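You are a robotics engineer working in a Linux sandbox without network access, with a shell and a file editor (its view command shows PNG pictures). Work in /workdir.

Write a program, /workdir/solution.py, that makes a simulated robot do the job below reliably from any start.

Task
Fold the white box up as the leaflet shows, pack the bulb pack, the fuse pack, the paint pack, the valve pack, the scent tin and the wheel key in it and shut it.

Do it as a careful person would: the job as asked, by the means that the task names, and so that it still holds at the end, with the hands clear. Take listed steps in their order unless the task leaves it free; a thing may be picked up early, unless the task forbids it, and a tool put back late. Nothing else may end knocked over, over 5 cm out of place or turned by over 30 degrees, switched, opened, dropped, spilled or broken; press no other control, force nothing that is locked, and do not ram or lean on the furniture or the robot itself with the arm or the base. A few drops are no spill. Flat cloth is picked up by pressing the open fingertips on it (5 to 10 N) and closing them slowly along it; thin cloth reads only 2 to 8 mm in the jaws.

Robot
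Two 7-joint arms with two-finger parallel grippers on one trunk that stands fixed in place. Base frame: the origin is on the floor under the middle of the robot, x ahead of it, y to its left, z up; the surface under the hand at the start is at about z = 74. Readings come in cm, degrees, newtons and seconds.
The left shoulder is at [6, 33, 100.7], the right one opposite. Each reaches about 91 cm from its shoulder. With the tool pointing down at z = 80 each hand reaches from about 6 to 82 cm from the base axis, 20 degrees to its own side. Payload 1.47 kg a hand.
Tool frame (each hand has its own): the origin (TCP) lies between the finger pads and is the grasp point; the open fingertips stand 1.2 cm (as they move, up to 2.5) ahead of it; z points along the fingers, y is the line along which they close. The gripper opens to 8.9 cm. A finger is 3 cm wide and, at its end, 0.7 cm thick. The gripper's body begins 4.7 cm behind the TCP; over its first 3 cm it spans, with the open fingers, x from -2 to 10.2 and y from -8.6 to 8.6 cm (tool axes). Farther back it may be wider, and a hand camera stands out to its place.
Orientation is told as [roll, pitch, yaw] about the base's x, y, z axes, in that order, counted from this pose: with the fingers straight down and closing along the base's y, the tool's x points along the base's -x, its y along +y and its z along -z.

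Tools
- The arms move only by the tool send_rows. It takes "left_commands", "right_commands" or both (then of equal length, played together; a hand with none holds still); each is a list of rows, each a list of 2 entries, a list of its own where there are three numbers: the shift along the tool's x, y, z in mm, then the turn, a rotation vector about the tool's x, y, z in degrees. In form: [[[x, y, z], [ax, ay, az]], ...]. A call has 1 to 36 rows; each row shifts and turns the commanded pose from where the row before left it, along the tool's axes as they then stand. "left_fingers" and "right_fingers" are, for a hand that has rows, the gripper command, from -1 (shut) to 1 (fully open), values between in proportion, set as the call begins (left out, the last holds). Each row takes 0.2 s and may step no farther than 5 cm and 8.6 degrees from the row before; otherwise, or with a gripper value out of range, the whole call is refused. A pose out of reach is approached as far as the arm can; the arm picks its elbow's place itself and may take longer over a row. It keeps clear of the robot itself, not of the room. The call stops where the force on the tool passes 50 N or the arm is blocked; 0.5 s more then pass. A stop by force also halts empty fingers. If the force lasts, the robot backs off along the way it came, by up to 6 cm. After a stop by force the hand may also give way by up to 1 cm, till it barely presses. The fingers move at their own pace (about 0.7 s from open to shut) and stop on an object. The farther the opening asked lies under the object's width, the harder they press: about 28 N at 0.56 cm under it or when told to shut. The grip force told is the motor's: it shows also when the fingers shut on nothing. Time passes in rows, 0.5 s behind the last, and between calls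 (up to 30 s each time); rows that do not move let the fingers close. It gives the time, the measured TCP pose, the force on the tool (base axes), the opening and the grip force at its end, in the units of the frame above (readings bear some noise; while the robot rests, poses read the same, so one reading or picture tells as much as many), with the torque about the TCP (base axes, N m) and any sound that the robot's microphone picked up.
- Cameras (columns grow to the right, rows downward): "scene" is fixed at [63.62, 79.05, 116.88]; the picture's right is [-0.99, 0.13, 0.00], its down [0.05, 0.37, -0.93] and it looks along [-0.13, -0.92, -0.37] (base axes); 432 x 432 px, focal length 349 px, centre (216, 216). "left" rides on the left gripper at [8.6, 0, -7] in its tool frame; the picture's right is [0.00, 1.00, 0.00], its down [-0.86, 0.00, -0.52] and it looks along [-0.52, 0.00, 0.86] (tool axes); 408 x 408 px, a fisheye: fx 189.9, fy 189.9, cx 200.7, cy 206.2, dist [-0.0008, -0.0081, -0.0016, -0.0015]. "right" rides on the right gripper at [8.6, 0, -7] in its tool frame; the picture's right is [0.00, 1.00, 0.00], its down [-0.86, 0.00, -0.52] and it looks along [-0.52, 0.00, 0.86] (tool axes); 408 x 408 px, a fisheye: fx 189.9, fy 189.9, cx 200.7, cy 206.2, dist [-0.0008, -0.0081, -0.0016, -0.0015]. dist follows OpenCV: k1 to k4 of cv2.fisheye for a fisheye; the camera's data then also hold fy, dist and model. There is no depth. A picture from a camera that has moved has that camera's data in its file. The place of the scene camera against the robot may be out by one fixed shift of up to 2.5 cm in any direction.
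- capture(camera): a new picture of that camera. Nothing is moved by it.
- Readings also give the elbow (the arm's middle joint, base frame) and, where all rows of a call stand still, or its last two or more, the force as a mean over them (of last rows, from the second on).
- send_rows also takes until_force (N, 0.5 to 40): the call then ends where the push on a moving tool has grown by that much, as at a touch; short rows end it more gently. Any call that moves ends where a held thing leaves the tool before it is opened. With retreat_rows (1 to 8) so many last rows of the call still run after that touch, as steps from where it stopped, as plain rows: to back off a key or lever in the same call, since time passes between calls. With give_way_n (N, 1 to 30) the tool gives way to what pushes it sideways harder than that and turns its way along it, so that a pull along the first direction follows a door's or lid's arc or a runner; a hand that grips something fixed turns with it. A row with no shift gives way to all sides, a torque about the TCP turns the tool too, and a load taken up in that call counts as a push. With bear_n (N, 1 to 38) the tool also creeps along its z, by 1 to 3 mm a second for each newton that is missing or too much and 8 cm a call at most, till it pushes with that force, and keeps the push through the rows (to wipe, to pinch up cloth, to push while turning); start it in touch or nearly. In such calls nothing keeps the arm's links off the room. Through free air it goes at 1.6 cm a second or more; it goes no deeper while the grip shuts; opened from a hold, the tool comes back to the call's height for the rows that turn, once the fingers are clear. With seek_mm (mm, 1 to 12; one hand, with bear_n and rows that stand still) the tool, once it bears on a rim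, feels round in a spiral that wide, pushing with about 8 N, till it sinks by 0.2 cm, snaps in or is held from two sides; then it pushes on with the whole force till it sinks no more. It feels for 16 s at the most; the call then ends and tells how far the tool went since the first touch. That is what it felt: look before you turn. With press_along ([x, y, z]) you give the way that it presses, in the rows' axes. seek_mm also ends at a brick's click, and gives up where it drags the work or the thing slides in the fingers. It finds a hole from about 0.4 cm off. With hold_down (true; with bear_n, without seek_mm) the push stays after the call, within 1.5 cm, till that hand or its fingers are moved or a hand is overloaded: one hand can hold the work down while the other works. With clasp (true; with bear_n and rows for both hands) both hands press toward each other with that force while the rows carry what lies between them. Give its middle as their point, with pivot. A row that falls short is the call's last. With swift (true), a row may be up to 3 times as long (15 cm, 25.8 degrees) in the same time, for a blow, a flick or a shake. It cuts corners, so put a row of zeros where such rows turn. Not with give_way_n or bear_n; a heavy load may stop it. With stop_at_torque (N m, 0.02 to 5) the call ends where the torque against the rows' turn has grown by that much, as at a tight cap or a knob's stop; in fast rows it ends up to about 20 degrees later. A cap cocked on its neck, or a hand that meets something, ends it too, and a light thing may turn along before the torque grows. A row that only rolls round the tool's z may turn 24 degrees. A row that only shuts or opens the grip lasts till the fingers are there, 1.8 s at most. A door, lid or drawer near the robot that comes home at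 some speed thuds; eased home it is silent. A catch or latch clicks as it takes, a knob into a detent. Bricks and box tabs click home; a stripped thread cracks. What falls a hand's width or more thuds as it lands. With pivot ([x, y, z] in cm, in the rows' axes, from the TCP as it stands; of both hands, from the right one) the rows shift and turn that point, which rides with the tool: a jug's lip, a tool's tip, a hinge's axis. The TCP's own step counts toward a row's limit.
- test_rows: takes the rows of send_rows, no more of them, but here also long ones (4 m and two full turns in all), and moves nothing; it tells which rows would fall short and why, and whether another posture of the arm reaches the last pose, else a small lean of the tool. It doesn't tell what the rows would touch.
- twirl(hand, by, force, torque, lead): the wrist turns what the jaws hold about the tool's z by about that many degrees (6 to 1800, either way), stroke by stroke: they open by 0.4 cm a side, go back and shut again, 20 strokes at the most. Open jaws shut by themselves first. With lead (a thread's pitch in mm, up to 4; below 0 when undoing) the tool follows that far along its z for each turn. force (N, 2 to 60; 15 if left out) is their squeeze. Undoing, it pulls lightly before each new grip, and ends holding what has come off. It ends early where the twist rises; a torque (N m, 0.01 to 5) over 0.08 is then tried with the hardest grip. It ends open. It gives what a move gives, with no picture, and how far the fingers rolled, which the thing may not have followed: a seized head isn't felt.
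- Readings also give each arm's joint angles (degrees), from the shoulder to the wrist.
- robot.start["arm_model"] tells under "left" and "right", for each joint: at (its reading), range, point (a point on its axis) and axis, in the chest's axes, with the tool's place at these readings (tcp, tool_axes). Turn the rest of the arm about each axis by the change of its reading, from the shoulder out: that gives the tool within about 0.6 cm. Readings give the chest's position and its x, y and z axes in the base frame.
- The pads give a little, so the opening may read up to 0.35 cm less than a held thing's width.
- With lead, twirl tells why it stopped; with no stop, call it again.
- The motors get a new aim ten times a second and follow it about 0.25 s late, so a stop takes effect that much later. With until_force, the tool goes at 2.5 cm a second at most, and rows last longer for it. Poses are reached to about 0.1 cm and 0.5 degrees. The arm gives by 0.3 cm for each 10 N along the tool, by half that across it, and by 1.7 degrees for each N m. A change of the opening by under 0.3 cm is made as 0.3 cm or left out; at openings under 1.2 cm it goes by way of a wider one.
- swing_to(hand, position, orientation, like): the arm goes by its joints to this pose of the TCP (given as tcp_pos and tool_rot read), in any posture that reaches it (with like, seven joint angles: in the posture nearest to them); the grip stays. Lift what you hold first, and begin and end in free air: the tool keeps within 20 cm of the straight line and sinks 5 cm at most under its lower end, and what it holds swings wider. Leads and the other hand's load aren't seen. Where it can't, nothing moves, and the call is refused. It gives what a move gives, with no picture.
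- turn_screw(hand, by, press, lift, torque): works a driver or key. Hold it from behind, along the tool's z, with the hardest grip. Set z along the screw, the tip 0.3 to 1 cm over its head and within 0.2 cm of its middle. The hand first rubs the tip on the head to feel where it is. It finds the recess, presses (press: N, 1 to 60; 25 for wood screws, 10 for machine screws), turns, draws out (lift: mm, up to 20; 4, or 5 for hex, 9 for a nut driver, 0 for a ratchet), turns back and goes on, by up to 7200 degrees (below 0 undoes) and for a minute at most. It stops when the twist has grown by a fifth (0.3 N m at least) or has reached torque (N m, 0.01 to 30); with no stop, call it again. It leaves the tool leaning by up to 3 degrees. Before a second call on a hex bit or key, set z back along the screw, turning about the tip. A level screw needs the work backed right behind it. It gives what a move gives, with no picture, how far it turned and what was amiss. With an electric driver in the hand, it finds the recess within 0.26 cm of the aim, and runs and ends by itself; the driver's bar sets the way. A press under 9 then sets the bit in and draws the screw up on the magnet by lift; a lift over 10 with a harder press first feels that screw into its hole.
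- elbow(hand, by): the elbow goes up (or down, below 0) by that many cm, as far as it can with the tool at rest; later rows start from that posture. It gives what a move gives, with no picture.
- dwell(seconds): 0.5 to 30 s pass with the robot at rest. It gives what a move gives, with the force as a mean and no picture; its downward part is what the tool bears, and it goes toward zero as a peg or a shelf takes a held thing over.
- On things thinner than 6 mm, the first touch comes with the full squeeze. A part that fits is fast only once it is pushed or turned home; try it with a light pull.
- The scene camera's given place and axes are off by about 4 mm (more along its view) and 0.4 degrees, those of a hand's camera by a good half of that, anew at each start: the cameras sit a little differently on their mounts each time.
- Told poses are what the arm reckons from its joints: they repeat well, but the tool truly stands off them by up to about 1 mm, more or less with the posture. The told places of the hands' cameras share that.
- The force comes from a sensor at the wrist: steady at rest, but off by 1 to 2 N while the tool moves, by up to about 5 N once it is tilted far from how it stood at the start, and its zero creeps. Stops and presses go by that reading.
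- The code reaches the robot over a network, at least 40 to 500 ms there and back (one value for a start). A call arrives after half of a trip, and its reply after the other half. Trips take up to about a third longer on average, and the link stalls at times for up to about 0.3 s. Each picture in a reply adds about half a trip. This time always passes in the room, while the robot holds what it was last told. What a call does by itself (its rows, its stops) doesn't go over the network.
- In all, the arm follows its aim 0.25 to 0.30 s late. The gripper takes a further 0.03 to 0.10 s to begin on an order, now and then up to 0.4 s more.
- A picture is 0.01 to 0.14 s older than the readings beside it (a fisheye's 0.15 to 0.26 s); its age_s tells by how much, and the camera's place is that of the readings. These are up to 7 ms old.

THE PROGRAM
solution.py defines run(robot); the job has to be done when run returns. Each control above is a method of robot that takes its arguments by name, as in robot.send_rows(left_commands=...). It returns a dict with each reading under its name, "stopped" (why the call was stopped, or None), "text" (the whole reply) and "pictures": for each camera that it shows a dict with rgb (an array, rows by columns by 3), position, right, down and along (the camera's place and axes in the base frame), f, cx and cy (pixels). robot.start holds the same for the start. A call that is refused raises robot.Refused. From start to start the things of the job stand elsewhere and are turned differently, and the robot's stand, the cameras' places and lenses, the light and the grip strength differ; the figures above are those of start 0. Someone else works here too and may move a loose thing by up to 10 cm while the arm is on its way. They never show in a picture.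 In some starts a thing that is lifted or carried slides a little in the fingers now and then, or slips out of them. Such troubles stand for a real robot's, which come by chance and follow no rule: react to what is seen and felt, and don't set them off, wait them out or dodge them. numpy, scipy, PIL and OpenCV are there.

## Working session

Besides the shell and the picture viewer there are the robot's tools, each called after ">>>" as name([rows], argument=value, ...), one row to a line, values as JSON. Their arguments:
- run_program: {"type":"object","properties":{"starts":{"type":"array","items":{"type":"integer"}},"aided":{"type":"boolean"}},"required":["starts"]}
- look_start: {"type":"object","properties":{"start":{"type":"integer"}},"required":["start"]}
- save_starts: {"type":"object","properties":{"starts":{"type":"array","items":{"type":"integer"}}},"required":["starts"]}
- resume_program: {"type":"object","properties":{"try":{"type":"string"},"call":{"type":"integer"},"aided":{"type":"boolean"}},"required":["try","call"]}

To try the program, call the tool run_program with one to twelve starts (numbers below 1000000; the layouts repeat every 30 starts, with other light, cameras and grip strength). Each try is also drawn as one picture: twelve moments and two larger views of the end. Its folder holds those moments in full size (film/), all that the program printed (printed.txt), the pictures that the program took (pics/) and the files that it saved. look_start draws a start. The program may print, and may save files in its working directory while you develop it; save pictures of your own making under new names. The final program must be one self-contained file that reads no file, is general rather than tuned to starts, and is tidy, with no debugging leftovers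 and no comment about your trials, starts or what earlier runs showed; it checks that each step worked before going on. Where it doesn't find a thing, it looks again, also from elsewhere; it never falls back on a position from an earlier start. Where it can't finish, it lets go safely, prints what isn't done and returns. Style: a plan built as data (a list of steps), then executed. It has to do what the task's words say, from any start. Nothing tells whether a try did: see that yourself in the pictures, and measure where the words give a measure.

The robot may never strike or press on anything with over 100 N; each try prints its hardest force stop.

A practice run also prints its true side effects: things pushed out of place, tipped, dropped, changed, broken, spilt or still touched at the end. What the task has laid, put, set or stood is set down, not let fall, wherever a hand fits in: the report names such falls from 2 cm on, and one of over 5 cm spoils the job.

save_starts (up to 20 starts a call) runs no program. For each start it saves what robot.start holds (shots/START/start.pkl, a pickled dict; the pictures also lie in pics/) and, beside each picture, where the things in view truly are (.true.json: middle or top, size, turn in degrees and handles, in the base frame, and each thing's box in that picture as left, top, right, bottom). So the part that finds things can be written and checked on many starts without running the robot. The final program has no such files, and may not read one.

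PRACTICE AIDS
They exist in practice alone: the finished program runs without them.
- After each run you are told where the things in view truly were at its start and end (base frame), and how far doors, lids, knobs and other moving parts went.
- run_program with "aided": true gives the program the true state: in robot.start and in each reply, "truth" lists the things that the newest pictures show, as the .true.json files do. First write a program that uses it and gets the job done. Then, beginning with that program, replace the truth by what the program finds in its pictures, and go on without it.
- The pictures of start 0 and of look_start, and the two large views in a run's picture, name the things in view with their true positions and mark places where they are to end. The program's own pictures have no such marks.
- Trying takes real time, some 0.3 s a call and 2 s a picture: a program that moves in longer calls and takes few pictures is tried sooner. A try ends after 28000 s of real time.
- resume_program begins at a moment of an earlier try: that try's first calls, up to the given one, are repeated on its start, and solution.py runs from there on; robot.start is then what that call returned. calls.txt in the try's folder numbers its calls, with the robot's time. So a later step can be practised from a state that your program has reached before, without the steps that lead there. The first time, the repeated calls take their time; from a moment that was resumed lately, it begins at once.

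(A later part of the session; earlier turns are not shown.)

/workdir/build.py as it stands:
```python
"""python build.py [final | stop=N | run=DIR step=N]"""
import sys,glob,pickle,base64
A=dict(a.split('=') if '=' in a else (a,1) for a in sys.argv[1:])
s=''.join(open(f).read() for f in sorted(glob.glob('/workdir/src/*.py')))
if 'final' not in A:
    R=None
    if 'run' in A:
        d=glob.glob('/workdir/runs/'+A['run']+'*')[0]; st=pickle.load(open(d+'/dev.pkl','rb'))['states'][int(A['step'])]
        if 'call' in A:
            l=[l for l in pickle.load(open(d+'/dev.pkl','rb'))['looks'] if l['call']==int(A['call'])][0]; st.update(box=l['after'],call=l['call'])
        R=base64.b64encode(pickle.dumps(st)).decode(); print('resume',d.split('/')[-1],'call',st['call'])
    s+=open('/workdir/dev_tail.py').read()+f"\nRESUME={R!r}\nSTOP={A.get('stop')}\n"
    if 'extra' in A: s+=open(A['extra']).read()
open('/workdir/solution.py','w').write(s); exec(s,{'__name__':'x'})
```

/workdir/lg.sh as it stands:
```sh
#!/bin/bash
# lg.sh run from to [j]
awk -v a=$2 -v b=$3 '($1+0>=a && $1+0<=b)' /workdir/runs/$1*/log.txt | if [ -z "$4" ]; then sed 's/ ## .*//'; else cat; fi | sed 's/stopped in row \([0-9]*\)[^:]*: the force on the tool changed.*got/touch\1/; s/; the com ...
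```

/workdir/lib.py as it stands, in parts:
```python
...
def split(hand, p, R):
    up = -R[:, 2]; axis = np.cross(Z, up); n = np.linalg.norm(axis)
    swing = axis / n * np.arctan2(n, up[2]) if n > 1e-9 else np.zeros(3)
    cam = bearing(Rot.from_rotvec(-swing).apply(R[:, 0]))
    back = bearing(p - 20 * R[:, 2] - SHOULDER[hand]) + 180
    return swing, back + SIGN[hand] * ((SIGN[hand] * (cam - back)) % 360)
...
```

```bash
cd /workdir && sed -n '17,19p' runs/097_start158/log.txt | cut -c1-330; W=200 ./lg.sh 097 36 56 | sed 's/ | r.*g[0-9.]*\/[0-9.]*//'; python - <<'E'
import glob,re
out=[]
for d in sorted(glob.glob('runs/089_*'))+['runs/096_start158']:
    L=open(d+'/log.txt').read().split('\n'); inpack=False
    prev={}
    for i,l in enumerate(L):
        if l.startswith('---'): inpack='pack' in l or 'room' in l; what=l
        m=re.search(r'([lr])\* p\[([^\]]*)\] F\[[^\]]*\] g([\d.]+)/([\d.]+)',l)
        if inpack and m:
            g,f=float(m[3]),float(m[4]); z=float(m[2].split(',')[2])
            if g>1.5 and f>5 and prev.get('f',9)<5 :
                nxt=[re.search(m[1]+r'\* p\[([^\]]*)\] F\[[^\]]*\] g([\d.]+)/([\d.]+)',x) for x in L[i+1:i+5]]
                out.append((what.split()[4:5],g,f,[(float(n[2]),float(n[3])) for n in nxt if n][:3]))
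            prev['f']=f if g>1.5 else 0
for o in sorted(out,key=lambda o:(o[0],o[2]))[::2]: print(o)
E
```

```text
16 t=1064 l* p[81.05, 42.63, 77.5] F[0.5, 0.3, -0.3] g6.0/0.1 | r p[41.89, -42.02, 100.92] F[-1.1, 0.1, 0.3] g0.0/16.5  ## send_rows lJ[-8, 64, -2, 55, 9, 48, -29] E[34, 37, 109]  rJ[2, -21, -14, 130, -6, 70, -9] E[0, -34, 130]
17 t=1066 l* p[81.04, 42.64, 77.49] F[0.6, 0.3, -0.3] g3.56/7.9 | r p[41.89, -42.02, 100.92] F[-1.0, 0.1, 0.3] g0.0/16.4  ## send_rows lJ[-8, 64, -2, 55, 9, 48, -29] E[34, 37, 109]  rJ[2, -21, -14, 130, -6, 70, -9] E[0, -34, 130]
18 t=1067 l* p[81.01, 42.55, 81.79] F[0.7, 0.5, -0.7] g3.35/1.5 | r p[41.9, -42.02, 100.92] F[-1.1, 0.1, 0.3] g0.0/16.3  ## send_rows lJ[-8, 60, -2, 54, 9, 52, -28] E[34, 37, 111]  rJ[2, -21, -14, 130, -6, 70, -9] E[0, -34, 130]
36 t=1094 l* p[75.37, 44.23, 85.08] F[0.4, 0.3, -0.5] g6.0/0.1 
37 capture {'camera': 'left'}
38 t=1096 l* p[81.1, 42.64, 80.77] F[0.7, 0.1, 0.0] g6.0/0.0 
39 t=1098 l* p[81.02, 42.65, 77.49] F[0.4, 0.4, -0.2] g6.0/0.0 
40 t=1100 l* p[81.02, 42.63, 77.53] F[0.4, 0.4, -0.3] g3.56/10.4 
41 t=1102 l* p[81.13, 42.65, 81.86] F[0.5, 0.4, -0.7] g3.56/10.3 
42 t=1103 l* p[71.12, 40.9, 81.81] F[0.6, 0.4, -0.7] g3.56/10.4 
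43 t=1104 l* p[71.1, 40.96, 80.5] F[0.5, 0.4, -0.8] g3.56/10.3 
44 t=1105 l* p[71.14, 40.92, 78.73] F[0.6, 0.4, -0.9] g3.56/9.9 
45 t=1108 l* p[71.13, 40.98, 77.51] F[0.4, 0.3, -0.4] g3.56/10.4 touch8
46 t=1109 l* p[71.04, 40.91, 77.53] F[0.3, 0.3, -0.3] g4.6/0.2 
47 t=1111 l* p[71.02, 40.83, 86.48] F[0.6, 0.6, -0.5] g4.6/0.0 
48 t=1112 l* p[71.03, 40.81, 104.92] F[0.5, 0.0, -0.5] g4.6/0.1 
49 t=1114 l p[46.01, 21.87, 104.94] F[0.6, 0.5, -0.2] g4.6/0.0 
50 t=1115 l p[46.03, 21.91, 104.96] F[0.6, 0.4, -0.3] g4.6/0.0 
51 t=1119 l* p[62.82, 40.11, 86.97] F[0.4, 0.4, -0.3] g6.0/0.0 
52 capture {'camera': 'left'}
53 t=1121 l* p[71.39, 41.12, 80.28] F[0.3, 0.2, -0.3] g6.0/0.1 
54 t=1123 l* p[71.42, 41.16, 77.1] F[0.5, 0.2, 0.0] g6.0/0.1 
55 t=1125 l* p[71.42, 41.16, 77.07] F[0.2, 0.3, 0.1] g3.56/10.2 
56 t=1126 l* p[71.39, 41.15, 81.42] F[0.3, 0.4, -0.5] g3.56/9.4 
(['bulb'], 3.76, 7.5, [(3.76, 8.8), (3.76, 7.8), (3.76, 8.0)])
(['bulb'], 3.77, 9.9, [(3.77, 10.1), (3.28, 0.1), (4.28, 0.0)])
(['bulb'], 3.77, 10.4, [(3.77, 11.0), (3.77, 10.3), (3.77, 10.2)])
(['bulb'], 3.75, 10.4, [(3.75, 10.3), (3.75, 10.2), (3.75, 10.4)])
(['bulb'], 3.77, 10.5, [(3.77, 10.5), (3.77, 11.1), (3.77, 11.0)])
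(['bulb'], 3.74, 10.6, [(3.74, 11.3), (3.74, 10.9), (3.74, 10.5)])
(['bulb'], 3.74, 10.9, [(3.74, 10.0), (3.74, 11.0), (3.74, 10.3)])
(['bulb'], 3.77, 11.0, [(3.77, 10.5), (3.77, 10.3), (3.77, 10.6)])
(['bulb'], 3.71, 13.3, [(3.71, 13.4), (3.71, 12.9), (3.71, 13.1)])
(['bulb'], 3.75, 14.0, [(3.75, 12.8), (3.75, 13.3), (3.75, 13.3)])
(['bulb'], 3.72, 15.1, [(3.72, 14.7), (3.72, 14.4), (3.72, 14.8)])
(['for'], 5.12, 5.6, [(5.12, 20.8), (5.12, 20.0), (5.12, 20.2)])
(['for'], 6.12, 8.1, [(6.12, 8.4), (6.12, 8.2), (6.12, 8.3)])
(['for'], 5.14, 8.6, [(5.14, 8.0), (5.14, 8.5), (5.14, 8.9)])
(['for'], 3.56, 9.5, [(3.56, 10.2), (3.56, 11.2), (3.56, 10.2)])
(['for'], 6.16, 9.8, [(6.16, 9.5), (6.16, 9.7), (6.16, 9.4)])
(['for'], 5.15, 10.0, [(5.15, 9.2), (5.15, 10.1), (5.15, 10.0)])
(['for'], 5.16, 10.3, [(5.16, 10.2), (5.16, 10.9), (5.16, 10.5)])
(['for'], 6.92, 10.9, [(6.92, 10.9), (6.92, 11.0), (6.92, 10.4)])
(['for'], 3.72, 13.3, [(3.72, 13.2), (3.72, 12.7), (3.72, 13.6)])
(['for'], 5.13, 14.2, [(5.13, 14.4), (5.13, 14.2), (5.13, 15.2)])
(['for'], 2.76, 15.7, [(2.76, 16.0), (2.76, 16.1), (2.76, 16.0)])
(['for'], 2.77, 17.1, [(2.77, 16.4), (2.77, 16.6), (2.77, 17.2)])
(['for'], 5.16, 18.1, [(5.16, 17.5), (5.16, 17.5), (5.16, 17.8)])
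(['for'], 5.21, 18.6, [(5.21, 18.2), (5.21, 17.9), (5.21, 18.3)])
(['for'], 2.8, 19.2, [(2.8, 18.6), (2.8, 19.2), (2.8, 18.9)])
(['fuse'], 3.96, 8.3, [(3.96, 7.9), (3.96, 8.1), (3.96, 8.7)])
(['fuse'], 5.15, 8.7, [(5.15, 8.1), (4.72, 0.1), (5.73, 0.1)])
(['fuse'], 3.96, 9.1, [(3.96, 9.5), (3.51, 0.2), (4.51, 0.0)])
(['fuse'], 5.16, 9.5, [(5.16, 10.2), (5.16, 10.4), (5.16, 10.5)])
(['fuse'], 5.11, 10.2, [(5.11, 10.1), (5.11, 10.3), (5.11, 10.0)])
(['fuse'], 5.17, 10.5, [(5.17, 10.9), (5.17, 10.7), (5.17, 10.1)])
(['fuse'], 3.98, 10.6, [(3.98, 10.5), (3.98, 10.5), (3.98, 10.0)])
(['fuse'], 5.12, 12.8, [(5.12, 12.7), (5.12, 13.0), (5.12, 13.3)])
(['fuse'], 5.13, 14.2, [(5.13, 14.1), (5.13, 13.9), (5.13, 14.3)])
(['paint'], 2.69, 8.7, [(2.69, 9.2), (2.69, 9.4), (2.69, 9.3)])
(['paint'], 2.67, 10.3, [(2.67, 10.7), (2.67, 10.5), (2.67, 10.2)])
(['paint'], 2.68, 10.4, [(2.68, 0.0), (3.72, 0.0), (3.72, 0.1)])
(['paint'], 2.69, 11.1, [(2.69, 11.1), (2.69, 10.9), (2.69, 10.9)])
(['paint'], 2.63, 11.6, [(2.63, 10.9), (2.63, 10.9), (2.63, 11.1)])
(['paint'], 2.64, 13.5, [(2.64, 12.9), (2.64, 13.9), (2.64, 13.5)])
(['paint'], 2.65, 15.1, [(2.65, 15.3), (2.65, 15.2), (2.65, 14.9)])
(['scent'], 5.13, 17.7, [(5.13, 18.0), (4.71, 0.0), (5.73, 0.0)])
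(['scent'], 5.21, 18.0, [(5.21, 18.5), (5.21, 18.2), (5.21, 18.7)])
(['scent'], 5.14, 18.3, [(5.14, 18.1), (5.14, 18.3), (5.14, 18.0)])
(['scent'], 5.13, 18.7, [(5.13, 18.5), (4.76, 0.0), (5.75, 0.0)])
(['scent'], 5.15, 18.7, [(5.15, 18.2), (5.15, 18.8), (5.15, 18.7)])
(['scent'], 5.19, 18.8, [(5.19, 18.6), (4.72, 0.0), (5.73, 0.0)])
(['scent'], 5.21, 19.1, [(5.21, 18.5), (5.21, 18.2), (5.21, 18.3)])
(['scent'], 5.09, 19.3, [(5.09, 18.4), (5.09, 19.4), (5.09, 18.2)])
(['scent'], 5.07, 21.3, [(5.07, 20.9), (5.07, 20.9), (5.07, 20.9)])
(['valve'], 3.56, 8.2, [(3.56, 8.5), (3.56, 8.4), (3.56, 8.8)])
(['valve'], 3.55, 9.0, [(3.55, 9.0), (3.55, 9.4), (3.55, 9.5)])
(['valve'], 3.55, 9.6, [(3.55, 8.9), (3.55, 9.3), (3.55, 9.3)])
(['valve'], 6.93, 10.0, [(6.93, 10.0), (6.93, 9.9), (6.93, 9.7)])
(['valve'], 6.93, 10.2, [(6.93, 10.0), (6.93, 10.3), (6.93, 10.3)])
(['valve'], 3.57, 10.3, [(3.57, 10.5), (3.57, 9.8), (3.57, 10.1)])
(['valve'], 6.93, 10.6, [(6.93, 9.7), (6.93, 9.9), (6.93, 10.6)])
(['valve'], 3.55, 10.8, [(3.55, 10.9), (3.55, 11.0), (3.55, 11.0)])
(['valve'], 3.56, 11.0, [(3.56, 11.0), (3.56, 11.5), (3.56, 11.1)])
(['valve'], 3.56, 11.2, [(3.56, 11.5), (3.56, 11.2), (3.56, 11.3)])
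(['valve'], 3.55, 13.1, [(3.55, 13.1), (3.55, 13.3), (3.55, 12.9)])
(['valve'], 3.57, 13.4, [(3.57, 12.5), (3.57, 13.2), (3.57, 13.4)])
(['wheel'], 2.79, 16.0, [(2.79, 16.7), (2.79, 15.8), (2.76, 15.1)])
(['wheel'], 2.76, 16.5, [(2.76, 16.5), (2.76, 16.9), (2.76, 16.5)])
(['wheel'], 2.79, 16.5, [(2.79, 16.0), (2.28, 0.0), (3.27, 0.1)])
(['wheel'], 2.76, 16.7, [(2.76, 16.8), (2.76, 16.7), (2.76, 16.6)])
(['wheel'], 2.81, 16.8, [(2.81, 16.5), (2.81, 16.6), (2.81, 16.9)])
(['wheel'], 2.77, 17.6, [(2.77, 16.9), (2.77, 17.6), (2.77, 17.4)])
(['wheel'], 2.81, 20.1, [(2.81, 19.8), (2.24, 0.0), (3.25, 0.0)])
(['wheel'], 2.76, 20.4, [(2.76, 20.2), (2.76, 20.5), (2.76, 20.0)])
```

```bash
cd /workdir && python build.py final && awk 'length>120' solution.py | wc -l && python -m pyflakes solution.py 2>&1 | head; cp solution.py tmp/final_098.py; rm -rf tmp/src_098; cp -r src tmp/src_098; grep -n "DEV\|pickle\|open(" solution.py; md5sum solution.py
```

```text
0
python3.13: No module named pyflakes
542a305d7f2e923edd42f01e202b1a8c  solution.py
```

>>> run_program(starts=[159,160,161,162,163,164,165,166,167,168,169,170])

```text
start 159: the program ran to its end; ended at 1254 s after 598 calls; force stops 0; side effects: none; picture: runs/098_start159/film.png
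truly, at the start (base frame, cm): white box middle [61.4, 8.6, 74.1], turned -11.0 degrees; bulb pack middle [63.4, -23.0, 75.7], turned -13.0 degrees; white box inside top [61.4, 8.8, 74.3], turned -11.0 degrees; fuse pack middle [50.6, -13.8, 75.0], turned -40.0 degrees; paint pack middle [50.8, -31.6, 75.3], turned 141.0 degrees; valve pack middle [46.2, 34.3, 75.1], turned -74.0 degrees; scent tin middle [69.0, 52.9, 75.3], turned -2.0 degrees; wheel key middle [54.8, 41.0, 75.8], turned 72.0 degrees; white box left front ear middle [47.0, 0.4, 74.1], turned to -0.0 degrees (shut 90.0, open 0.0); white box inner wall middle [58.4, -7.1, 74.1], turned to 0.0 degrees (shut 90.0, open 0.0); white box wall top middle [58.9, -4.5, 74.1], turned to -0.0 degrees (shut 90.0, open 0.0); white box front wall middle [59.4, -1.8, 74.1], turned to -0.0 degrees (shut 90.0, open 0.0); white box left back ear middle [51.0, 21.3, 74.1], turned to 0.0 degrees (shut 90.0, open 0.0); white box left side middle [49.0, 10.9, 74.1], turned to 0.0 degrees (shut 90.0, open 0.0); white box left lid wing middle [53.9, 31.3, 74.1], turned to 0.0 degrees (shut 90.0, open 0.0); white box right front ear middle [71.7, -4.3, 74.1], turned to -0.0 degrees (shut 90.0, open 0.0)
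truly, at the end (base frame, cm): white box inside top [52.7, -8.8, 74.3], turned 0.0 degrees; white box wall top middle [52.7, -16.8, 79.0], turned to 88.3 degrees (shut 90.0, open 0.0); white box front wall middle [52.7, -17.2, 76.6], turned to 89.4 degrees (shut 90.0, open 0.0); white box inner wall middle [52.7, -16.5, 76.6], turned to 90.8 degrees (shut 90.0, open 0.0); white box lid flap middle [52.7, -16.1, 76.4], turned to 86.6 degrees (shut 90.0, open 0.0); white box lid middle [52.7, -8.4, 78.7], turned to 93.4 degrees (shut 90.0, open 0.0); white box left side middle [42.5, -9.0, 76.6], turned to 89.5 degrees (shut 90.0, open 0.0); white box right lid wing middle [62.2, -8.6, 76.8], turned to 93.4 degrees (shut 90.0, open 0.0); white box right side middle [62.8, -9.0, 76.6], turned to 89.5 degrees (shut 90.0, open 0.0); white box back wall middle [52.6, -0.8, 76.6], turned to 88.8 degrees (shut 90.0, open 0.0)
truly, parts that move: white box left front ear turns from 90 (shut) to 0 (open) degrees: -0 at the start, -6.6 to 139.6 on the way, 89.6 at the end; white box inner wall turns from 90 (shut) to 0 (open) degrees: 0 at the start, 0 to 109.1 on the way, 90.8 at the end; white box wall top turns from 90 (shut) to 0 (open) degrees: -0 at the start, -0 to 98.4 on the way, 88.3 at the end; white box front wall turns from 90 (shut) to 0 (open) degrees: -0 at the start, -0 to 90.6 on the way, 89.4 at the end; white box left back ear turns from 90 (shut) to 0 (open) degrees: 0 at the start, -6.6 to 150.1 on the way, 89.5 at the end; white box left side turns from 90 (shut) to 0 (open) degrees: 0 at the start, 0 to 137.7 on the way, 89.5 at the end; white box left lid wing turns from 90 (shut) to 0 (open) degrees: 0 at the start, 0 to 150.5 on the way, 90 at the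 end; white box right front ear turns from 90 (shut) to 0 (open) degrees: -0 at the start, -12.4 to 138.5 on the way, 89.6 at the end
The box is folded, packed and shut.

start 160: the program ran to its end; ended at 1145 s after 511 calls; force stops 0; side effects: none; picture: runs/098_start160/film.png
truly, at the start (base frame, cm): white box middle [56.3, -14.6, 74.1], turned -23.0 degrees; bulb pack middle [69.8, -34.7, 75.7], turned -73.0 degrees; white box inside top [56.4, -14.5, 74.3], turned -23.0 degrees; fuse pack middle [51.5, -41.6, 75.0], turned 131.0 degrees; paint pack middle [69.7, -43.1, 75.3], turned -24.0 degrees; valve pack middle [53.5, 29.4, 75.1], turned -110.0 degrees; scent tin middle [62.0, 37.1, 75.3], turned -103.0 degrees; wheel key middle [69.0, 36.2, 75.8], turned -168.0 degrees; white box front wall middle [52.1, -24.3, 74.1], turned to -0.0 degrees (shut 90.0, open 0.0); white box wall top middle [51.0, -26.8, 74.1], turned to -0.0 degrees (shut 90.0, open 0.0); white box right front ear middle [63.6, -29.5, 74.1], turned to -0.0 degrees (shut 90.0, open 0.0); white box inner wall middle [50.0, -29.3, 74.1], turned to -0.0 degrees (shut 90.0, open 0.0); white box right side middle [67.8, -19.6, 74.1], turned to 0.0 degrees (shut 90.0, open 0.0); white box left lid wing middle [54.0, 9.2, 74.1], turned to 0.0 degrees (shut 90.0, open 0.0); white box left back ear middle [49.0, 0.0, 74.1], turned to 0.0 degrees (shut 90.0, open 0.0); white box left front ear middle [40.5, -19.5, 74.1], turned to -0.0 degrees (shut 90.0, open 0.0)
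truly, at the end (base frame, cm): white box inside top [47.8, -9.0, 74.3], turned 0.0 degrees; white box wall top middle [47.7, -17.0, 79.0], turned to 88.2 degrees (shut 90.0, open 0.0); white box front wall middle [47.7, -17.3, 76.6], turned to 89.4 degrees (shut 90.0, open 0.0); white box inner wall middle [47.7, -16.6, 76.6], turned to 91.0 degrees (shut 90.0, open 0.0); white box lid flap middle [47.7, -16.2, 76.4], turned to 85.0 degrees (shut 90.0, open 0.0); white box lid middle [47.8, -8.4, 78.7], turned to 94.7 degrees (shut 90.0, open 0.0); white box left side middle [37.6, -9.1, 76.6], turned to 89.6 degrees (shut 90.0, open 0.0); white box right lid wing middle [57.4, -8.7, 76.8], turned to 91.1 degrees (shut 90.0, open 0.0); white box right side middle [57.9, -9.2, 76.6], turned to 89.6 degrees (shut 90.0, open 0.0); white box back wall middle [47.8, -0.9, 76.6], turned to 87.5 degrees (shut 90.0, open 0.0)
truly, parts that move: white box front wall turns from 90 (shut) to 0 (open) degrees: -0 at the start, -0 to 90.6 on the way, 89.4 at the end; white box wall top turns from 90 (shut) to 0 (open) degrees: -0 at the start, -0 to 97.8 on the way, 88.2 at the end; white box right front ear turns from 90 (shut) to 0 (open) degrees: -0 at the start, -14 to 137.1 on the way, 89.6 at the end; white box inner wall turns from 90 (shut) to 0 (open) degrees: -0 at the start, -0 to 109.1 on the way, 91 at the end; white box right side turns from 90 (shut) to 0 (open) degrees: 0 at the start, 0 to 141.2 on the way, 89.6 at the end; white box left lid wing turns from 90 (shut) to 0 (open) degrees: 0 at the start, 0 to 149.7 on the way, 89.3 at the end; white box left back ear turns from 90 (shut) to 0 (open) degrees: 0 at the start, -4.4 to 148.5 on the way, 89.6 at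 the end; white box left front ear turns from 90 (shut) to 0 (open) degrees: -0 at the start, -4.4 to 137.4 on the way, 89.6 at the end
The box is folded, packed and shut.

start 161: the program ran to its end; ended at 1372 s after 584 calls; force stops 0; side effects: none; picture: runs/098_start161/film.png
truly, at the start (base frame, cm): white box middle [60.2, -0.9, 74.1], turned 6.0 degrees; bulb pack middle [51.4, -27.2, 75.7], turned 108.0 degrees; white box inside top [60.1, -0.7, 74.3], turned 6.0 degrees; fuse pack middle [63.1, -29.7, 75.0], turned 114.0 degrees; paint pack middle [60.0, -39.5, 75.3], turned -68.0 degrees; valve pack middle [80.9, 16.1, 75.1], turned -5.0 degrees; scent tin middle [55.6, 43.9, 75.3], turned 16.0 degrees; wheel key middle [62.5, 33.3, 75.8], turned 139.0 degrees; white box left front ear middle [48.8, -12.9, 74.1], turned to -0.0 degrees (shut 90.0, open 0.0); white box left lid wing middle [46.4, 18.7, 74.1], turned to 0.0 degrees (shut 90.0, open 0.0); white box left back ear middle [46.6, 8.2, 74.1], turned to 0.0 degrees (shut 90.0, open 0.0); white box inner wall middle [61.9, -16.8, 74.1], turned to -0.0 degrees (shut 90.0, open 0.0); white box wall top middle [61.6, -14.1, 74.1], turned to -0.0 degrees (shut 90.0, open 0.0); white box front wall middle [61.3, -11.4, 74.1], turned to -0.0 degrees (shut 90.0, open 0.0); white box lid middle [58.0, 19.6, 74.1], turned to 0.0 degrees (shut 90.0, open 0.0); white box left side middle [47.7, -2.2, 74.1], turned to 0.0 degrees (shut 90.0, open 0.0)
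truly, at the end (base frame, cm): white box inside top [52.7, -8.9, 74.3], turned 0.0 degrees; white box wall top middle [52.6, -16.9, 79.0], turned to 89.8 degrees (shut 90.0, open 0.0); white box front wall middle [52.6, -17.2, 76.6], turned to 89.4 degrees (shut 90.0, open 0.0); white box inner wall middle [52.6, -16.5, 76.6], turned to 89.4 degrees (shut 90.0, open 0.0); white box lid flap middle [52.6, -16.1, 76.4], turned to 84.9 degrees (shut 90.0, open 0.0); white box lid middle [52.7, -8.3, 78.6], turned to 94.7 degrees (shut 90.0, open 0.0); white box left side middle [42.5, -9.0, 76.6], turned to 89.6 degrees (shut 90.0, open 0.0); white box right lid wing middle [62.3, -8.6, 76.8], turned to 92.9 degrees (shut 90.0, open 0.0); white box right side middle [62.8, -9.1, 76.6], turned to 89.6 degrees (shut 90.0, open 0.0); white box back wall middle [52.7, -0.8, 76.6], turned to 87.5 degrees (shut 90.0, open 0.0)
truly, parts that move: white box left front ear turns from 90 (shut) to 0 (open) degrees: -0 at the start, -9.3 to 139.7 on the way, 89.6 at the end; white box left lid wing turns from 90 (shut) to 0 (open) degrees: 0 at the start, 0 to 150.1 on the way, 89.6 at the end; white box left back ear turns from 90 (shut) to 0 (open) degrees: 0 at the start, -9.3 to 149.3 on the way, 89.5 at the end; white box inner wall turns from 90 (shut) to 0 (open) degrees: -0 at the start, -0 to 109.1 on the way, 89.4 at the end; white box wall top turns from 90 (shut) to 0 (open) degrees: -0 at the start, -0 to 101 on the way, 89.8 at the end; white box front wall turns from 90 (shut) to 0 (open) degrees: -0 at the start, -0 to 90.6 on the way, 89.4 at the end; white box lid turns from 90 (shut) to 0 (open) degrees: 0 at the start, -1.4 to 94.7 on the way, 94.7 at the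 end; white box left side turns from 90 (shut) to 0 (open) degrees: 0 at the start, 0 to 139 on the way, 89.6 at the end
While trying to make room for the folding: the bulb pack is not in the grip.
The box is folded, packed and shut.

start 162: the program ran to its end; ended at 1511 s after 576 calls; force stops 0; side effects: none; picture: runs/098_start162/film.png
truly, at the start (base frame, cm): white box middle [54.6, -20.2, 74.1], turned -1.0 degrees; bulb pack middle [68.9, -48.5, 75.7], turned 161.0 degrees; white box inside top [54.6, -20.0, 74.3], turned -1.0 degrees; fuse pack middle [39.7, -35.8, 75.0], turned -21.0 degrees; paint pack middle [50.3, -49.8, 75.3], turned -133.0 degrees; valve pack middle [57.1, 32.7, 75.1], turned -6.0 degrees; scent tin middle [47.6, 25.5, 75.3], turned -92.0 degrees; wheel key middle [73.0, 25.9, 75.8], turned 160.0 degrees; white box lid flap middle [55.2, 10.0, 74.1], turned to 0.0 degrees (shut 90.0, open 0.0); white box left lid wing middle [43.5, 1.0, 74.1], turned to 0.0 degrees (shut 90.0, open 0.0); white box lid middle [55.0, 0.4, 74.1], turned to 0.0 degrees (shut 90.0, open 0.0); white box left back ear middle [42.3, -9.4, 74.1], turned to 0.0 degrees (shut 90.0, open 0.0); white box back wall middle [54.8, -9.6, 74.1], turned to -0.0 degrees (shut 90.0, open 0.0); white box right lid wing middle [66.6, 0.5, 74.1], turned to 0.0 degrees (shut 90.0, open 0.0); white box right back ear middle [67.4, -9.9, 74.1], turned to 0.0 degrees (shut 90.0, open 0.0); white box left side middle [42.1, -20.0, 74.1], turned to 0.0 degrees (shut 90.0, open 0.0)
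truly, at the end (base frame, cm): white box inside top [48.0, -10.0, 74.3], turned -1.0 degrees; white box wall top middle [47.8, -18.0, 79.0], turned to 87.0 degrees (shut 90.0, open 0.0); white box front wall middle [47.8, -18.3, 76.6], turned to 89.4 degrees (shut 90.0, open 0.0); white box inner wall middle [47.8, -17.6, 76.6], turned to 92.2 degrees (shut 90.0, open 0.0); white box lid flap middle [47.8, -17.1, 76.4], turned to 85.0 degrees (shut 90.0, open 0.0); white box lid middle [48.0, -9.4, 78.7], turned to 94.6 degrees (shut 90.0, open 0.0); white box left side middle [37.9, -9.9, 76.6], turned to 89.6 degrees (shut 90.0, open 0.0); white box right lid wing middle [57.7, -9.9, 76.8], turned to 91.1 degrees (shut 90.0, open 0.0); white box right side middle [58.2, -10.4, 76.6], turned to 89.6 degrees (shut 90.0, open 0.0); white box back wall middle [48.2, -1.9, 76.6], turned to 87.5 degrees (shut 90.0, open 0.0)
truly, parts that move: white box lid flap turns from 90 (shut) to 0 (open) degrees: 0 at the start, -0.7 to 106.5 on the way, 85 at the end; white box left lid wing turns from 90 (shut) to 0 (open) degrees: 0 at the start, 0 to 150.1 on the way, 88.8 at the end; white box lid turns from 90 (shut) to 0 (open) degrees: 0 at the start, -1.4 to 94.6 on the way, 94.6 at the end; white box left back ear turns from 90 (shut) to 0 (open) degrees: 0 at the start, -6.7 to 146.8 on the way, 89.5 at the end; white box back wall turns from 90 (shut) to 0 (open) degrees: -0 at the start, -0 to 90.6 on the way, 87.5 at the end; white box right lid wing turns from 90 (shut) to 0 (open) degrees: 0 at the start, 0 to 154.4 on the way, 91.1 at the end; white box right back ear turns from 90 (shut) to 0 (open) degrees: 0 at the start, -5.6 to 148.5 on the way, 89.4 at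 the end; white box left side turns from 90 (shut) to 0 (open) degrees: 0 at the start, 0 to 137.8 on the way, 89.6 at the end
The box is folded, packed and shut.

start 163: the program ran to its end; ended at 1296 s after 584 calls; force stops 0; side effects: none; picture: runs/098_start163/film.png
truly, at the start (base frame, cm): white box middle [55.5, 11.2, 74.1], turned 176.0 degrees; bulb pack middle [71.2, -18.9, 75.7], turned 177.0 degrees; white box inside top [55.5, 11.0, 74.3], turned 176.0 degrees; fuse pack middle [83.4, -21.2, 75.0], turned -175.0 degrees; paint pack middle [48.2, -31.2, 75.3], turned -44.0 degrees; valve pack middle [58.7, 35.9, 75.1], turned -88.0 degrees; scent tin middle [72.0, 50.0, 75.3], turned 171.0 degrees; wheel key middle [67.6, 43.7, 75.8], turned 179.0 degrees
truly, at the end (base frame, cm): white box inside top [47.7, 8.8, 74.3], turned 180.0 degrees; white box wall top middle [47.7, 16.8, 79.0], turned to 89.2 degrees (shut 90.0, open 0.0); white box front wall middle [47.7, 17.2, 76.6], turned to 89.4 degrees (shut 90.0, open 0.0); white box inner wall middle [47.7, 16.5, 76.6], turned to 90.0 degrees (shut 90.0, open 0.0); white box lid flap middle [47.7, 16.0, 76.3], turned to 84.8 degrees (shut 90.0, open 0.0); white box lid middle [47.7, 8.3, 78.6], turned to 94.9 degrees (shut 90.0, open 0.0); white box right lid wing middle [38.0, 8.5, 76.8], turned to 89.8 degrees (shut 90.0, open 0.0); white box right side middle [37.5, 9.0, 76.6], turned to 89.6 degrees (shut 90.0, open 0.0); white box left lid wing middle [57.4, 8.5, 76.8], turned to 89.8 degrees (shut 90.0, open 0.0); white box left side middle [57.9, 9.0, 76.6], turned to 89.6 degrees (shut 90.0, open 0.0); white box back wall middle [47.7, 0.7, 76.6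], turned to 87.5 degrees (shut 90.0, open 0.0)
truly, parts that move: white box right front ear turns from 90 (shut) to 0 (open) degrees: -0 at the start, -7.9 to 140.5 on the way, 89.6 at the end; white box front wall turns from 90 (shut) to 0 (open) degrees: -0 at the start, -0 to 90.6 on the way, 89.4 at the end; white box right side turns from 90 (shut) to 0 (open) degrees: 0 at the start, 0 to 138.3 on the way, 89.6 at the end; white box wall top turns from 90 (shut) to 0 (open) degrees: -0 at the start, -0 to 99.6 on the way, 89.2 at the end; white box inner wall turns from 90 (shut) to 0 (open) degrees: 0 at the start, 0 to 109 on the way, 90 at the end; white box right back ear turns from 90 (shut) to 0 (open) degrees: 0 at the start, -7.9 to 146.3 on the way, 89.4 at the end; white box left front ear turns from 90 (shut) to 0 (open) degrees: -0 at the start, -5.3 to 137.9 on the way, 89.6 at the end; white box back wall turns from 90 (shut) to 0 (open) degrees: -0 at the start, -0 to 90.5 on the way, 87.5 at the end
While trying to make room for the folding: the valve pack is not in the grip.
The box is folded, packed and shut.

start 164: the program ran to its end; ended at 1324 s after 552 calls; force stops 0; side effects: none; picture: runs/098_start164/film.png
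truly, at the start (base frame, cm): white box middle [50.1, 5.3, 74.1], turned 178.0 degrees; bulb pack middle [66.3, -34.0, 75.7], turned -81.0 degrees; white box inside top [50.1, 5.1, 74.3], turned 178.0 degrees; fuse pack middle [52.0, -43.1, 75.0], turned -97.0 degrees; paint pack middle [40.9, -45.3, 75.3], turned 106.0 degrees; valve pack middle [43.5, 29.8, 75.1], turned -173.0 degrees; scent tin middle [57.1, 46.4, 75.3], turned 168.0 degrees; wheel key middle [37.7, 37.2, 75.8], turned -81.0 degrees; white box lid flap middle [49.2, -25.0, 74.1], turned to 0.0 degrees (shut 90.0, open 0.0); white box left lid wing middle [61.1, -16.0, 74.1], turned to 0.0 degrees (shut 90.0, open 0.0); white box lid middle [49.5, -15.4, 74.1], turned to 0.0 degrees (shut 90.0, open 0.0); white box right front ear middle [37.9, 16.4, 74.1], turned to -0.0 degrees (shut 90.0, open 0.0); white box wall top middle [50.5, 18.6, 74.1], turned to -0.0 degrees (shut 90.0, open 0.0); white box inner wall middle [50.6, 21.3, 74.1], turned to 0.0 degrees (shut 90.0, open 0.0); white box front wall middle [50.4, 15.8, 74.1], turned to -0.0 degrees (shut 90.0, open 0.0); white box left back ear middle [62.4, -5.6, 74.1], turned to 0.0 degrees (shut 90.0, open 0.0)
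truly, at the end (base frame, cm): white box inside top [42.9, 8.9, 74.3], turned -180.0 degrees; white box wall top middle [42.9, 16.9, 79.0], turned to 89.2 degrees (shut 90.0, open 0.0); white box front wall middle [42.9, 17.2, 76.6], turned to 89.4 degrees (shut 90.0, open 0.0); white box inner wall middle [42.9, 16.5, 76.6], turned to 90.0 degrees (shut 90.0, open 0.0); white box lid flap middle [42.9, 16.1, 76.3], turned to 84.7 degrees (shut 90.0, open 0.0); white box lid middle [42.9, 8.3, 78.6], turned to 94.9 degrees (shut 90.0, open 0.0); white box left lid wing middle [52.6, 8.6, 76.8], turned to 90.2 degrees (shut 90.0, open 0.0); white box left side middle [53.1, 9.1, 76.6], turned to 89.7 degrees (shut 90.0, open 0.0); white box right side middle [32.7, 9.0, 76.6], turned to 89.7 degrees (shut 90.0, open 0.0); white box back wall middle [42.9, 0.8, 76.6], turned to 87.5 degrees (shut 90.0, open 0.0); leaflet middle [82.0, 7.0, 87.3], turned -81.0 degrees
truly, parts that move: white box lid flap turns from 90 (shut) to 0 (open) degrees: 0 at the start, 0 to 103.4 on the way, 84.7 at the end; white box left lid wing turns from 90 (shut) to 0 (open) degrees: 0 at the start, 0 to 151.6 on the way, 90.2 at the end; white box lid turns from 90 (shut) to 0 (open) degrees: 0 at the start, -1.4 to 94.9 on the way, 94.9 at the end; white box right front ear turns from 90 (shut) to 0 (open) degrees: -0 at the start, -9.5 to 138.6 on the way, 89.6 at the end; white box wall top turns from 90 (shut) to 0 (open) degrees: -0 at the start, -0 to 98.5 on the way, 89.2 at the end; white box inner wall turns from 90 (shut) to 0 (open) degrees: 0 at the start, 0 to 109.2 on the way, 90 at the end; white box front wall turns from 90 (shut) to 0 (open) degrees: -0 at the start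, -0 to 91 on the way, 89.4 at the end; white box left back ear turns from 90 (shut) to 0 (open) degrees: 0 at the start, -8.7 to 145.1 on the way, 89.5 at the end
While trying to pack the scent tin: the fingers met something at the scent tin.
The box is folded, packed and shut.

start 165: the program ran to its end; ended at 1333 s after 570 calls; force stops 0; side effects: none; picture: runs/098_start165/film.png
truly, at the start (base frame, cm): white box middle [63.9, 3.3, 74.1], turned 179.0 degrees; bulb pack middle [83.0, -29.4, 75.7], turned -169.0 degrees; white box inside top [63.9, 3.1, 74.3], turned 179.0 degrees; fuse pack middle [51.0, -31.9, 75.0], turned -83.0 degrees; paint pack middle [59.6, -36.9, 75.3], turned -168.0 degrees; valve pack middle [63.5, 40.6, 75.1], turned -142.0 degrees; scent tin middle [72.2, 27.7, 75.3], turned -174.0 degrees; wheel key middle [54.7, 27.9, 75.8], turned -10.0 degrees; white box inner wall middle [64.2, 19.3, 74.1], turned to 0.0 degrees (shut 90.0, open 0.0); white box wall top middle [64.1, 16.6, 74.1], turned to -0.0 degrees (shut 90.0, open 0.0); white box right front ear middle [51.5, 14.3, 74.1], turned to -0.0 degrees (shut 90.0, open 0.0); white box front wall middle [64.1, 13.9, 74.1], turned to -0.0 degrees (shut 90.0, open 0.0); white box right lid wing middle [51.9, -17.4, 74.1], turned to 0.0 degrees (shut 90.0, open 0.0); white box left front ear middle [76.6, 13.8, 74.1], turned to -0.0 degrees (shut 90.0, open 0.0); white box right side middle [51.3, 3.5, 74.1], turned to 0.0 degrees (shut 90.0, open 0.0); white box right back ear middle [51.1, -7.0, 74.1], turned to 0.0 degrees (shut 90.0, open 0.0)
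truly, at the end (base frame, cm): white box inside top [52.7, 8.9, 74.3], turned 180.0 degrees; white box wall top middle [52.7, 16.9, 79.0], turned to 88.8 degrees (shut 90.0, open 0.0); white box front wall middle [52.7, 17.2, 76.6], turned to 89.4 degrees (shut 90.0, open 0.0); white box inner wall middle [52.7, 16.5, 76.6], turned to 90.4 degrees (shut 90.0, open 0.0); white box lid flap middle [52.7, 16.1, 76.4], turned to 85.0 degrees (shut 90.0, open 0.0); white box lid middle [52.7, 8.4, 78.6], turned to 94.7 degrees (shut 90.0, open 0.0); white box right side middle [42.5, 9.1, 76.6], turned to 89.6 degrees (shut 90.0, open 0.0); white box left lid wing middle [62.3, 8.6, 76.8], turned to 91.5 degrees (shut 90.0, open 0.0); white box left side middle [62.9, 9.0, 76.6], turned to 89.6 degrees (shut 90.0, open 0.0); white box back wall middle [52.7, 0.8, 76.6], turned to 87.5 degrees (shut 90.0, open 0.0)
truly, parts that move: white box inner wall turns from 90 (shut) to 0 (open) degrees: 0 at the start, 0 to 109.1 on the way, 90.4 at the end; white box wall top turns from 90 (shut) to 0 (open) degrees: -0 at the start, -0 to 98.3 on the way, 88.8 at the end; white box right front ear turns from 90 (shut) to 0 (open) degrees: -0 at the start, -7.1 to 137.4 on the way, 89.6 at the end; white box front wall turns from 90 (shut) to 0 (open) degrees: -0 at the start, -0 to 90.8 on the way, 89.4 at the end; white box right lid wing turns from 90 (shut) to 0 (open) degrees: 0 at the start, 0 to 149.7 on the way, 89.4 at the end; white box left front ear turns from 90 (shut) to 0 (open) degrees: -0 at the start, -9.4 to 139.8 on the way, 89.6 at the end; white box right side turns from 90 (shut) to 0 (open) degrees: 0 at the start, 0 to 137.9 on the way, 89.6 at the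 end; white box right back ear turns from 90 (shut) to 0 (open) degrees: 0 at the start, -7.1 to 149 on the way, 89.5 at the end
While trying to make room for the folding: a thing slipped out of the fingers.
While trying to make room for the folding: a thing slipped out of the fingers.
The box is folded, packed and shut.

start 166: the program ran to its end; ended at 1345 s after 650 calls; force stops 0; side effects: none; picture: runs/098_start166/film.png
truly, at the start (base frame, cm): white box middle [58.8, -12.9, 74.1], turned 12.0 degrees; bulb pack middle [63.2, -35.1, 75.7], turned 16.0 degrees; white box inside top [58.7, -12.7, 74.3], turned 12.0 degrees; fuse pack middle [74.3, -44.7, 75.0], turned 177.0 degrees; paint pack middle [56.5, -44.4, 75.3], turned 34.0 degrees; valve pack middle [87.4, 27.3, 75.1], turned -169.0 degrees; scent tin middle [49.2, 30.4, 75.3], turned 9.0 degrees; wheel key middle [50.4, 23.0, 75.8], turned 88.0 degrees; white box left lid wing middle [43.3, 5.3, 74.1], turned to 0.0 degrees (shut 90.0, open 0.0); white box left front ear middle [48.6, -25.9, 74.1], turned to -0.0 degrees (shut 90.0, open 0.0); white box lid middle [54.6, 7.3, 74.1], turned to 0.0 degrees (shut 90.0, open 0.0); white box lid flap middle [52.7, 16.7, 74.1], turned to 0.0 degrees (shut 90.0, open 0.0); white box left back ear middle [44.4, -5.1, 74.1], turned to 0.0 degrees (shut 90.0, open 0.0); white box left side middle [46.5, -15.4, 74.1], turned to 0.0 degrees (shut 90.0, open 0.0); white box back wall middle [56.7, -2.5, 74.1], turned to -0.0 degrees (shut 90.0, open 0.0); white box inner wall middle [62.0, -28.6, 74.1], turned to -0.0 degrees (shut 90.0, open 0.0)
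truly, at the end (base frame, cm): white box inside top [52.8, -9.0, 74.3], turned 0.0 degrees; white box wall top middle [52.7, -17.0, 79.0], turned to 89.9 degrees (shut 90.0, open 0.0); white box front wall middle [52.7, -17.4, 76.6], turned to 89.4 degrees (shut 90.0, open 0.0); white box inner wall middle [52.7, -16.7, 76.6], turned to 89.3 degrees (shut 90.0, open 0.0); white box lid flap middle [52.7, -16.2, 76.4], turned to 84.9 degrees (shut 90.0, open 0.0); white box lid middle [52.8, -8.5, 78.6], turned to 94.7 degrees (shut 90.0, open 0.0); white box left side middle [42.6, -9.1, 76.6], turned to 89.6 degrees (shut 90.0, open 0.0); white box right lid wing middle [62.4, -8.8, 76.8], turned to 92.7 degrees (shut 90.0, open 0.0); white box right side middle [63.0, -9.3, 76.6], turned to 89.6 degrees (shut 90.0, open 0.0); white box back wall middle [52.9, -0.9, 76.6], turned to 87.5 degrees (shut 90.0, open 0.0)
truly, parts that move: white box left lid wing turns from 90 (shut) to 0 (open) degrees: 0 at the start, 0 to 150 on the way, 89.4 at the end; white box left front ear turns from 90 (shut) to 0 (open) degrees: -0 at the start, -8.3 to 139.6 on the way, 89.6 at the end; white box lid turns from 90 (shut) to 0 (open) degrees: 0 at the start, -1.4 to 94.7 on the way, 94.7 at the end; white box lid flap turns from 90 (shut) to 0 (open) degrees: 0 at the start, 0 to 104.3 on the way, 84.9 at the end; white box left back ear turns from 90 (shut) to 0 (open) degrees: 0 at the start, -8.3 to 146 on the way, 89.6 at the end; white box left side turns from 90 (shut) to 0 (open) degrees: 0 at the start, 0 to 138.5 on the way, 89.6 at the end; white box back wall turns from 90 (shut) to 0 (open) degrees: -0 at the start, -1.4 to 90.5 on the way, 87.5 at the end;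 white box inner wall turns from 90 (shut) to 0 (open) degrees: -0 at the start, -0 to 109.1 on the way, 89.3 at the end
While trying to pack the valve pack: a thing slipped out of the fingers.
While trying to pack the valve pack: a thing slipped out of the fingers.
While trying to pack the valve pack: a thing slipped out of the fingers.
The box is folded, packed and shut.

start 167: the program ran to its end; ended at 1343 s after 549 calls; force stops 0; side effects: none; picture: runs/098_start167/film.png
truly, at the start (base frame, cm): white box middle [57.1, -9.1, 74.1], turned 31.0 degrees; bulb pack middle [53.9, -38.1, 75.7], turned -122.0 degrees; white box inside top [57.0, -9.0, 74.3], turned 31.0 degrees; fuse pack middle [45.3, -31.7, 75.0], turned 96.0 degrees; paint pack middle [69.3, -34.8, 75.3], turned -9.0 degrees; valve pack middle [56.6, 30.2, 75.1], turned -1.0 degrees; scent tin middle [40.8, 29.9, 75.3], turned -3.0 degrees; wheel key middle [66.6, 34.1, 75.8], turned 120.0 degrees; white box lid middle [46.6, 8.6, 74.1], turned to -0.0 degrees (shut 90.0, open 0.0); white box lid flap middle [41.7, 16.9, 74.1], turned to 0.0 degrees (shut 90.0, open 0.0); white box right lid wing middle [56.4, 14.8, 74.1], turned to 0.0 degrees (shut 90.0, open 0.0); white box left lid wing middle [36.5, 3.0, 74.1], turned to 0.0 degrees (shut 90.0, open 0.0); white box back wall middle [51.7, 0.0, 74.1], turned to -0.0 degrees (shut 90.0, open 0.0); white box right back ear middle [62.5, 6.3, 74.1], turned to 0.0 degrees (shut 90.0, open 0.0); white box left back ear middle [41.0, -6.5, 74.1], turned to 0.0 degrees (shut 90.0, open 0.0); white box left front ear middle [51.8, -24.8, 74.1], turned to -0.0 degrees (shut 90.0, open 0.0)
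truly, at the end (base frame, cm): white box inside top [47.7, -9.1, 74.3], turned 0.0 degrees; white box wall top middle [47.7, -17.2, 79.0], turned to 89.0 degrees (shut 90.0, open 0.0); white box front wall middle [47.7, -17.5, 76.6], turned to 89.4 degrees (shut 90.0, open 0.0); white box inner wall middle [47.7, -16.8, 76.6], turned to 90.1 degrees (shut 90.0, open 0.0); white box lid flap middle [47.7, -16.3, 76.4], turned to 85.1 degrees (shut 90.0, open 0.0); white box lid middle [47.7, -8.6, 78.6], turned to 94.6 degrees (shut 90.0, open 0.0); white box left side middle [37.5, -9.2, 76.6], turned to 89.5 degrees (shut 90.0, open 0.0); white box right lid wing middle [57.3, -8.9, 76.8], turned to 93.2 degrees (shut 90.0, open 0.0); white box right side middle [57.9, -9.3, 76.6], turned to 89.5 degrees (shut 90.0, open 0.0); white box back wall middle [47.8, -1.0, 76.6], turned to 87.6 degrees (shut 90.0, open 0.0)
truly, parts that move: white box lid turns from 90 (shut) to 0 (open) degrees: -0 at the start, -1.5 to 94.6 on the way, 94.6 at the end; white box lid flap turns from 90 (shut) to 0 (open) degrees: 0 at the start, 0 to 107.4 on the way, 85.1 at the end; white box right lid wing turns from 90 (shut) to 0 (open) degrees: 0 at the start, 0 to 156.7 on the way, 93.2 at the end; white box left lid wing turns from 90 (shut) to 0 (open) degrees: 0 at the start, 0 to 150.4 on the way, 89.6 at the end; white box back wall turns from 90 (shut) to 0 (open) degrees: -0 at the start, -0.7 to 90.5 on the way, 87.6 at the end; white box right back ear turns from 90 (shut) to 0 (open) degrees: 0 at the start, -11.2 to 146.8 on the way, 89.4 at the end; white box left back ear turns from 90 (shut) to 0 (open) degrees: 0 at the start, -8.5 to 148.1 on the way, 89.4 at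 the end; white box left front ear turns from 90 (shut) to 0 (open) degrees: -0 at the start, -8.5 to 139.5 on the way, 89.6 at the end
The box is folded, packed and shut.

start 168: the program ran to its end; ended at 1386 s after 620 calls; force stops 0; side effects: none; picture: runs/098_start168/film.png
truly, at the start (base frame, cm): white box middle [54.1, -3.3, 74.1], turned 14.0 degrees; bulb pack middle [74.9, -47.7, 75.7], turned 57.0 degrees; white box inside top [54.0, -3.1, 74.3], turned 14.0 degrees; fuse pack middle [66.7, -36.7, 75.0], turned -55.0 degrees; paint pack middle [55.4, -43.6, 75.3], turned -116.0 degrees; valve pack middle [65.3, 32.9, 75.1], turned -101.0 degrees; scent tin middle [47.1, 43.2, 75.3], turned 88.0 degrees; wheel key middle [66.5, 24.9, 75.8], turned -158.0 degrees; white box lid middle [49.0, 16.7, 74.1], turned to 0.0 degrees (shut 90.0, open 0.0); white box left lid wing middle [37.7, 14.2, 74.1], turned to 0.0 degrees (shut 90.0, open 0.0); white box back wall middle [51.5, 7.0, 74.1], turned to -0.0 degrees (shut 90.0, open 0.0); white box left back ear middle [39.3, 3.8, 74.1], turned to 0.0 degrees (shut 90.0, open 0.0); white box lid flap middle [46.6, 26.0, 74.1], turned to 0.0 degrees (shut 90.0, open 0.0); white box right lid wing middle [60.1, 19.9, 74.1], turned to 0.0 degrees (shut 90.0, open 0.0); white box left side middle [41.9, -6.4, 74.1], turned to 0.0 degrees (shut 90.0, open 0.0); white box right back ear middle [63.6, 10.0, 74.1], turned to 0.0 degrees (shut 90.0, open 0.0)
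truly, at the end (base frame, cm): white box inside top [47.9, -8.9, 74.3], turned 0.0 degrees; white box wall top middle [47.9, -16.9, 79.0], turned to 88.2 degrees (shut 90.0, open 0.0); white box front wall middle [47.9, -17.2, 76.6], turned to 89.4 degrees (shut 90.0, open 0.0); white box inner wall middle [47.9, -16.5, 76.6], turned to 90.9 degrees (shut 90.0, open 0.0); white box lid flap middle [47.9, -16.1, 76.4], turned to 85.0 degrees (shut 90.0, open 0.0); white box lid middle [47.9, -8.4, 78.7], turned to 94.6 degrees (shut 90.0, open 0.0); white box left side middle [37.7, -9.0, 76.6], turned to 89.6 degrees (shut 90.0, open 0.0); white box right lid wing middle [57.5, -8.6, 76.8], turned to 93.7 degrees (shut 90.0, open 0.0); white box right side middle [58.1, -9.1, 76.6], turned to 89.6 degrees (shut 90.0, open 0.0); white box back wall middle [47.9, -0.8, 76.6], turned to 87.5 degrees (shut 90.0, open 0.0)
truly, parts that move: white box lid turns from 90 (shut) to 0 (open) degrees: 0 at the start, -1.5 to 94.6 on the way, 94.6 at the end; white box left lid wing turns from 90 (shut) to 0 (open) degrees: 0 at the start, 0 to 150.1 on the way, 89.6 at the end; white box back wall turns from 90 (shut) to 0 (open) degrees: -0 at the start, -1.6 to 90.5 on the way, 87.5 at the end; white box left back ear turns from 90 (shut) to 0 (open) degrees: 0 at the start, -8.9 to 147 on the way, 90.3 at the end; white box lid flap turns from 90 (shut) to 0 (open) degrees: 0 at the start, -0.9 to 106.1 on the way, 85 at the end; white box right lid wing turns from 90 (shut) to 0 (open) degrees: 0 at the start, 0 to 157 on the way, 93.7 at the end; white box left side turns from 90 (shut) to 0 (open) degrees: 0 at the start, 0 to 138.8 on the way, 89.6 at the end; white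 box right back ear turns from 90 (shut) to 0 (open) degrees: 0 at the start, -11 to 144.3 on the way, 90.3 at the end
While trying to pack the fuse pack: the fuse pack is not in the grip.
While trying to pack the scent tin: a thing slipped out of the fingers.
While trying to pack the bulb pack: the fingers met something at the bulb pack.
While trying to pack the bulb pack: the fingers met something at the bulb pack.
The box is folded, packed and shut.

start 169: the program ran to its end; ended at 1361 s after 535 calls; force stops 0; side effects: none; picture: runs/098_start169/film.png
truly, at the start (base frame, cm): white box middle [46.3, 3.4, 74.1], turned 25.0 degrees; bulb pack middle [54.0, -30.8, 75.7], turned 76.0 degrees; white box inside top [46.2, 3.6, 74.3], turned 25.0 degrees; fuse pack middle [63.4, -30.5, 75.0], turned -142.0 degrees; paint pack middle [43.9, -29.4, 75.3], turned 114.0 degrees; valve pack middle [77.3, 48.8, 75.1], turned 103.0 degrees; scent tin middle [44.2, 53.0, 75.3], turned -117.0 degrees; wheel key middle [43.4, 40.2, 75.8], turned 105.0 degrees; white box left front ear middle [39.6, -11.7, 74.1], turned to -0.0 degrees (shut 90.0, open 0.0); white box wall top middle [52.0, -8.6, 74.1], turned to -0.0 degrees (shut 90.0, open 0.0); white box front wall middle [50.8, -6.1, 74.1], turned to -0.0 degrees (shut 90.0, open 0.0); white box inner wall middle [53.2, -11.0, 74.1], turned to -0.0 degrees (shut 90.0, open 0.0); white box left side middle [35.0, -2.0, 74.1], turned to 0.0 degrees (shut 90.0, open 0.0); white box right lid wing middle [47.8, 27.3, 74.1], turned to 0.0 degrees (shut 90.0, open 0.0); white box right front ear middle [62.3, -0.9, 74.1], turned to -0.0 degrees (shut 90.0, open 0.0); white box lid middle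 [37.5, 22.1, 74.1], turned to -0.0 degrees (shut 90.0, open 0.0)
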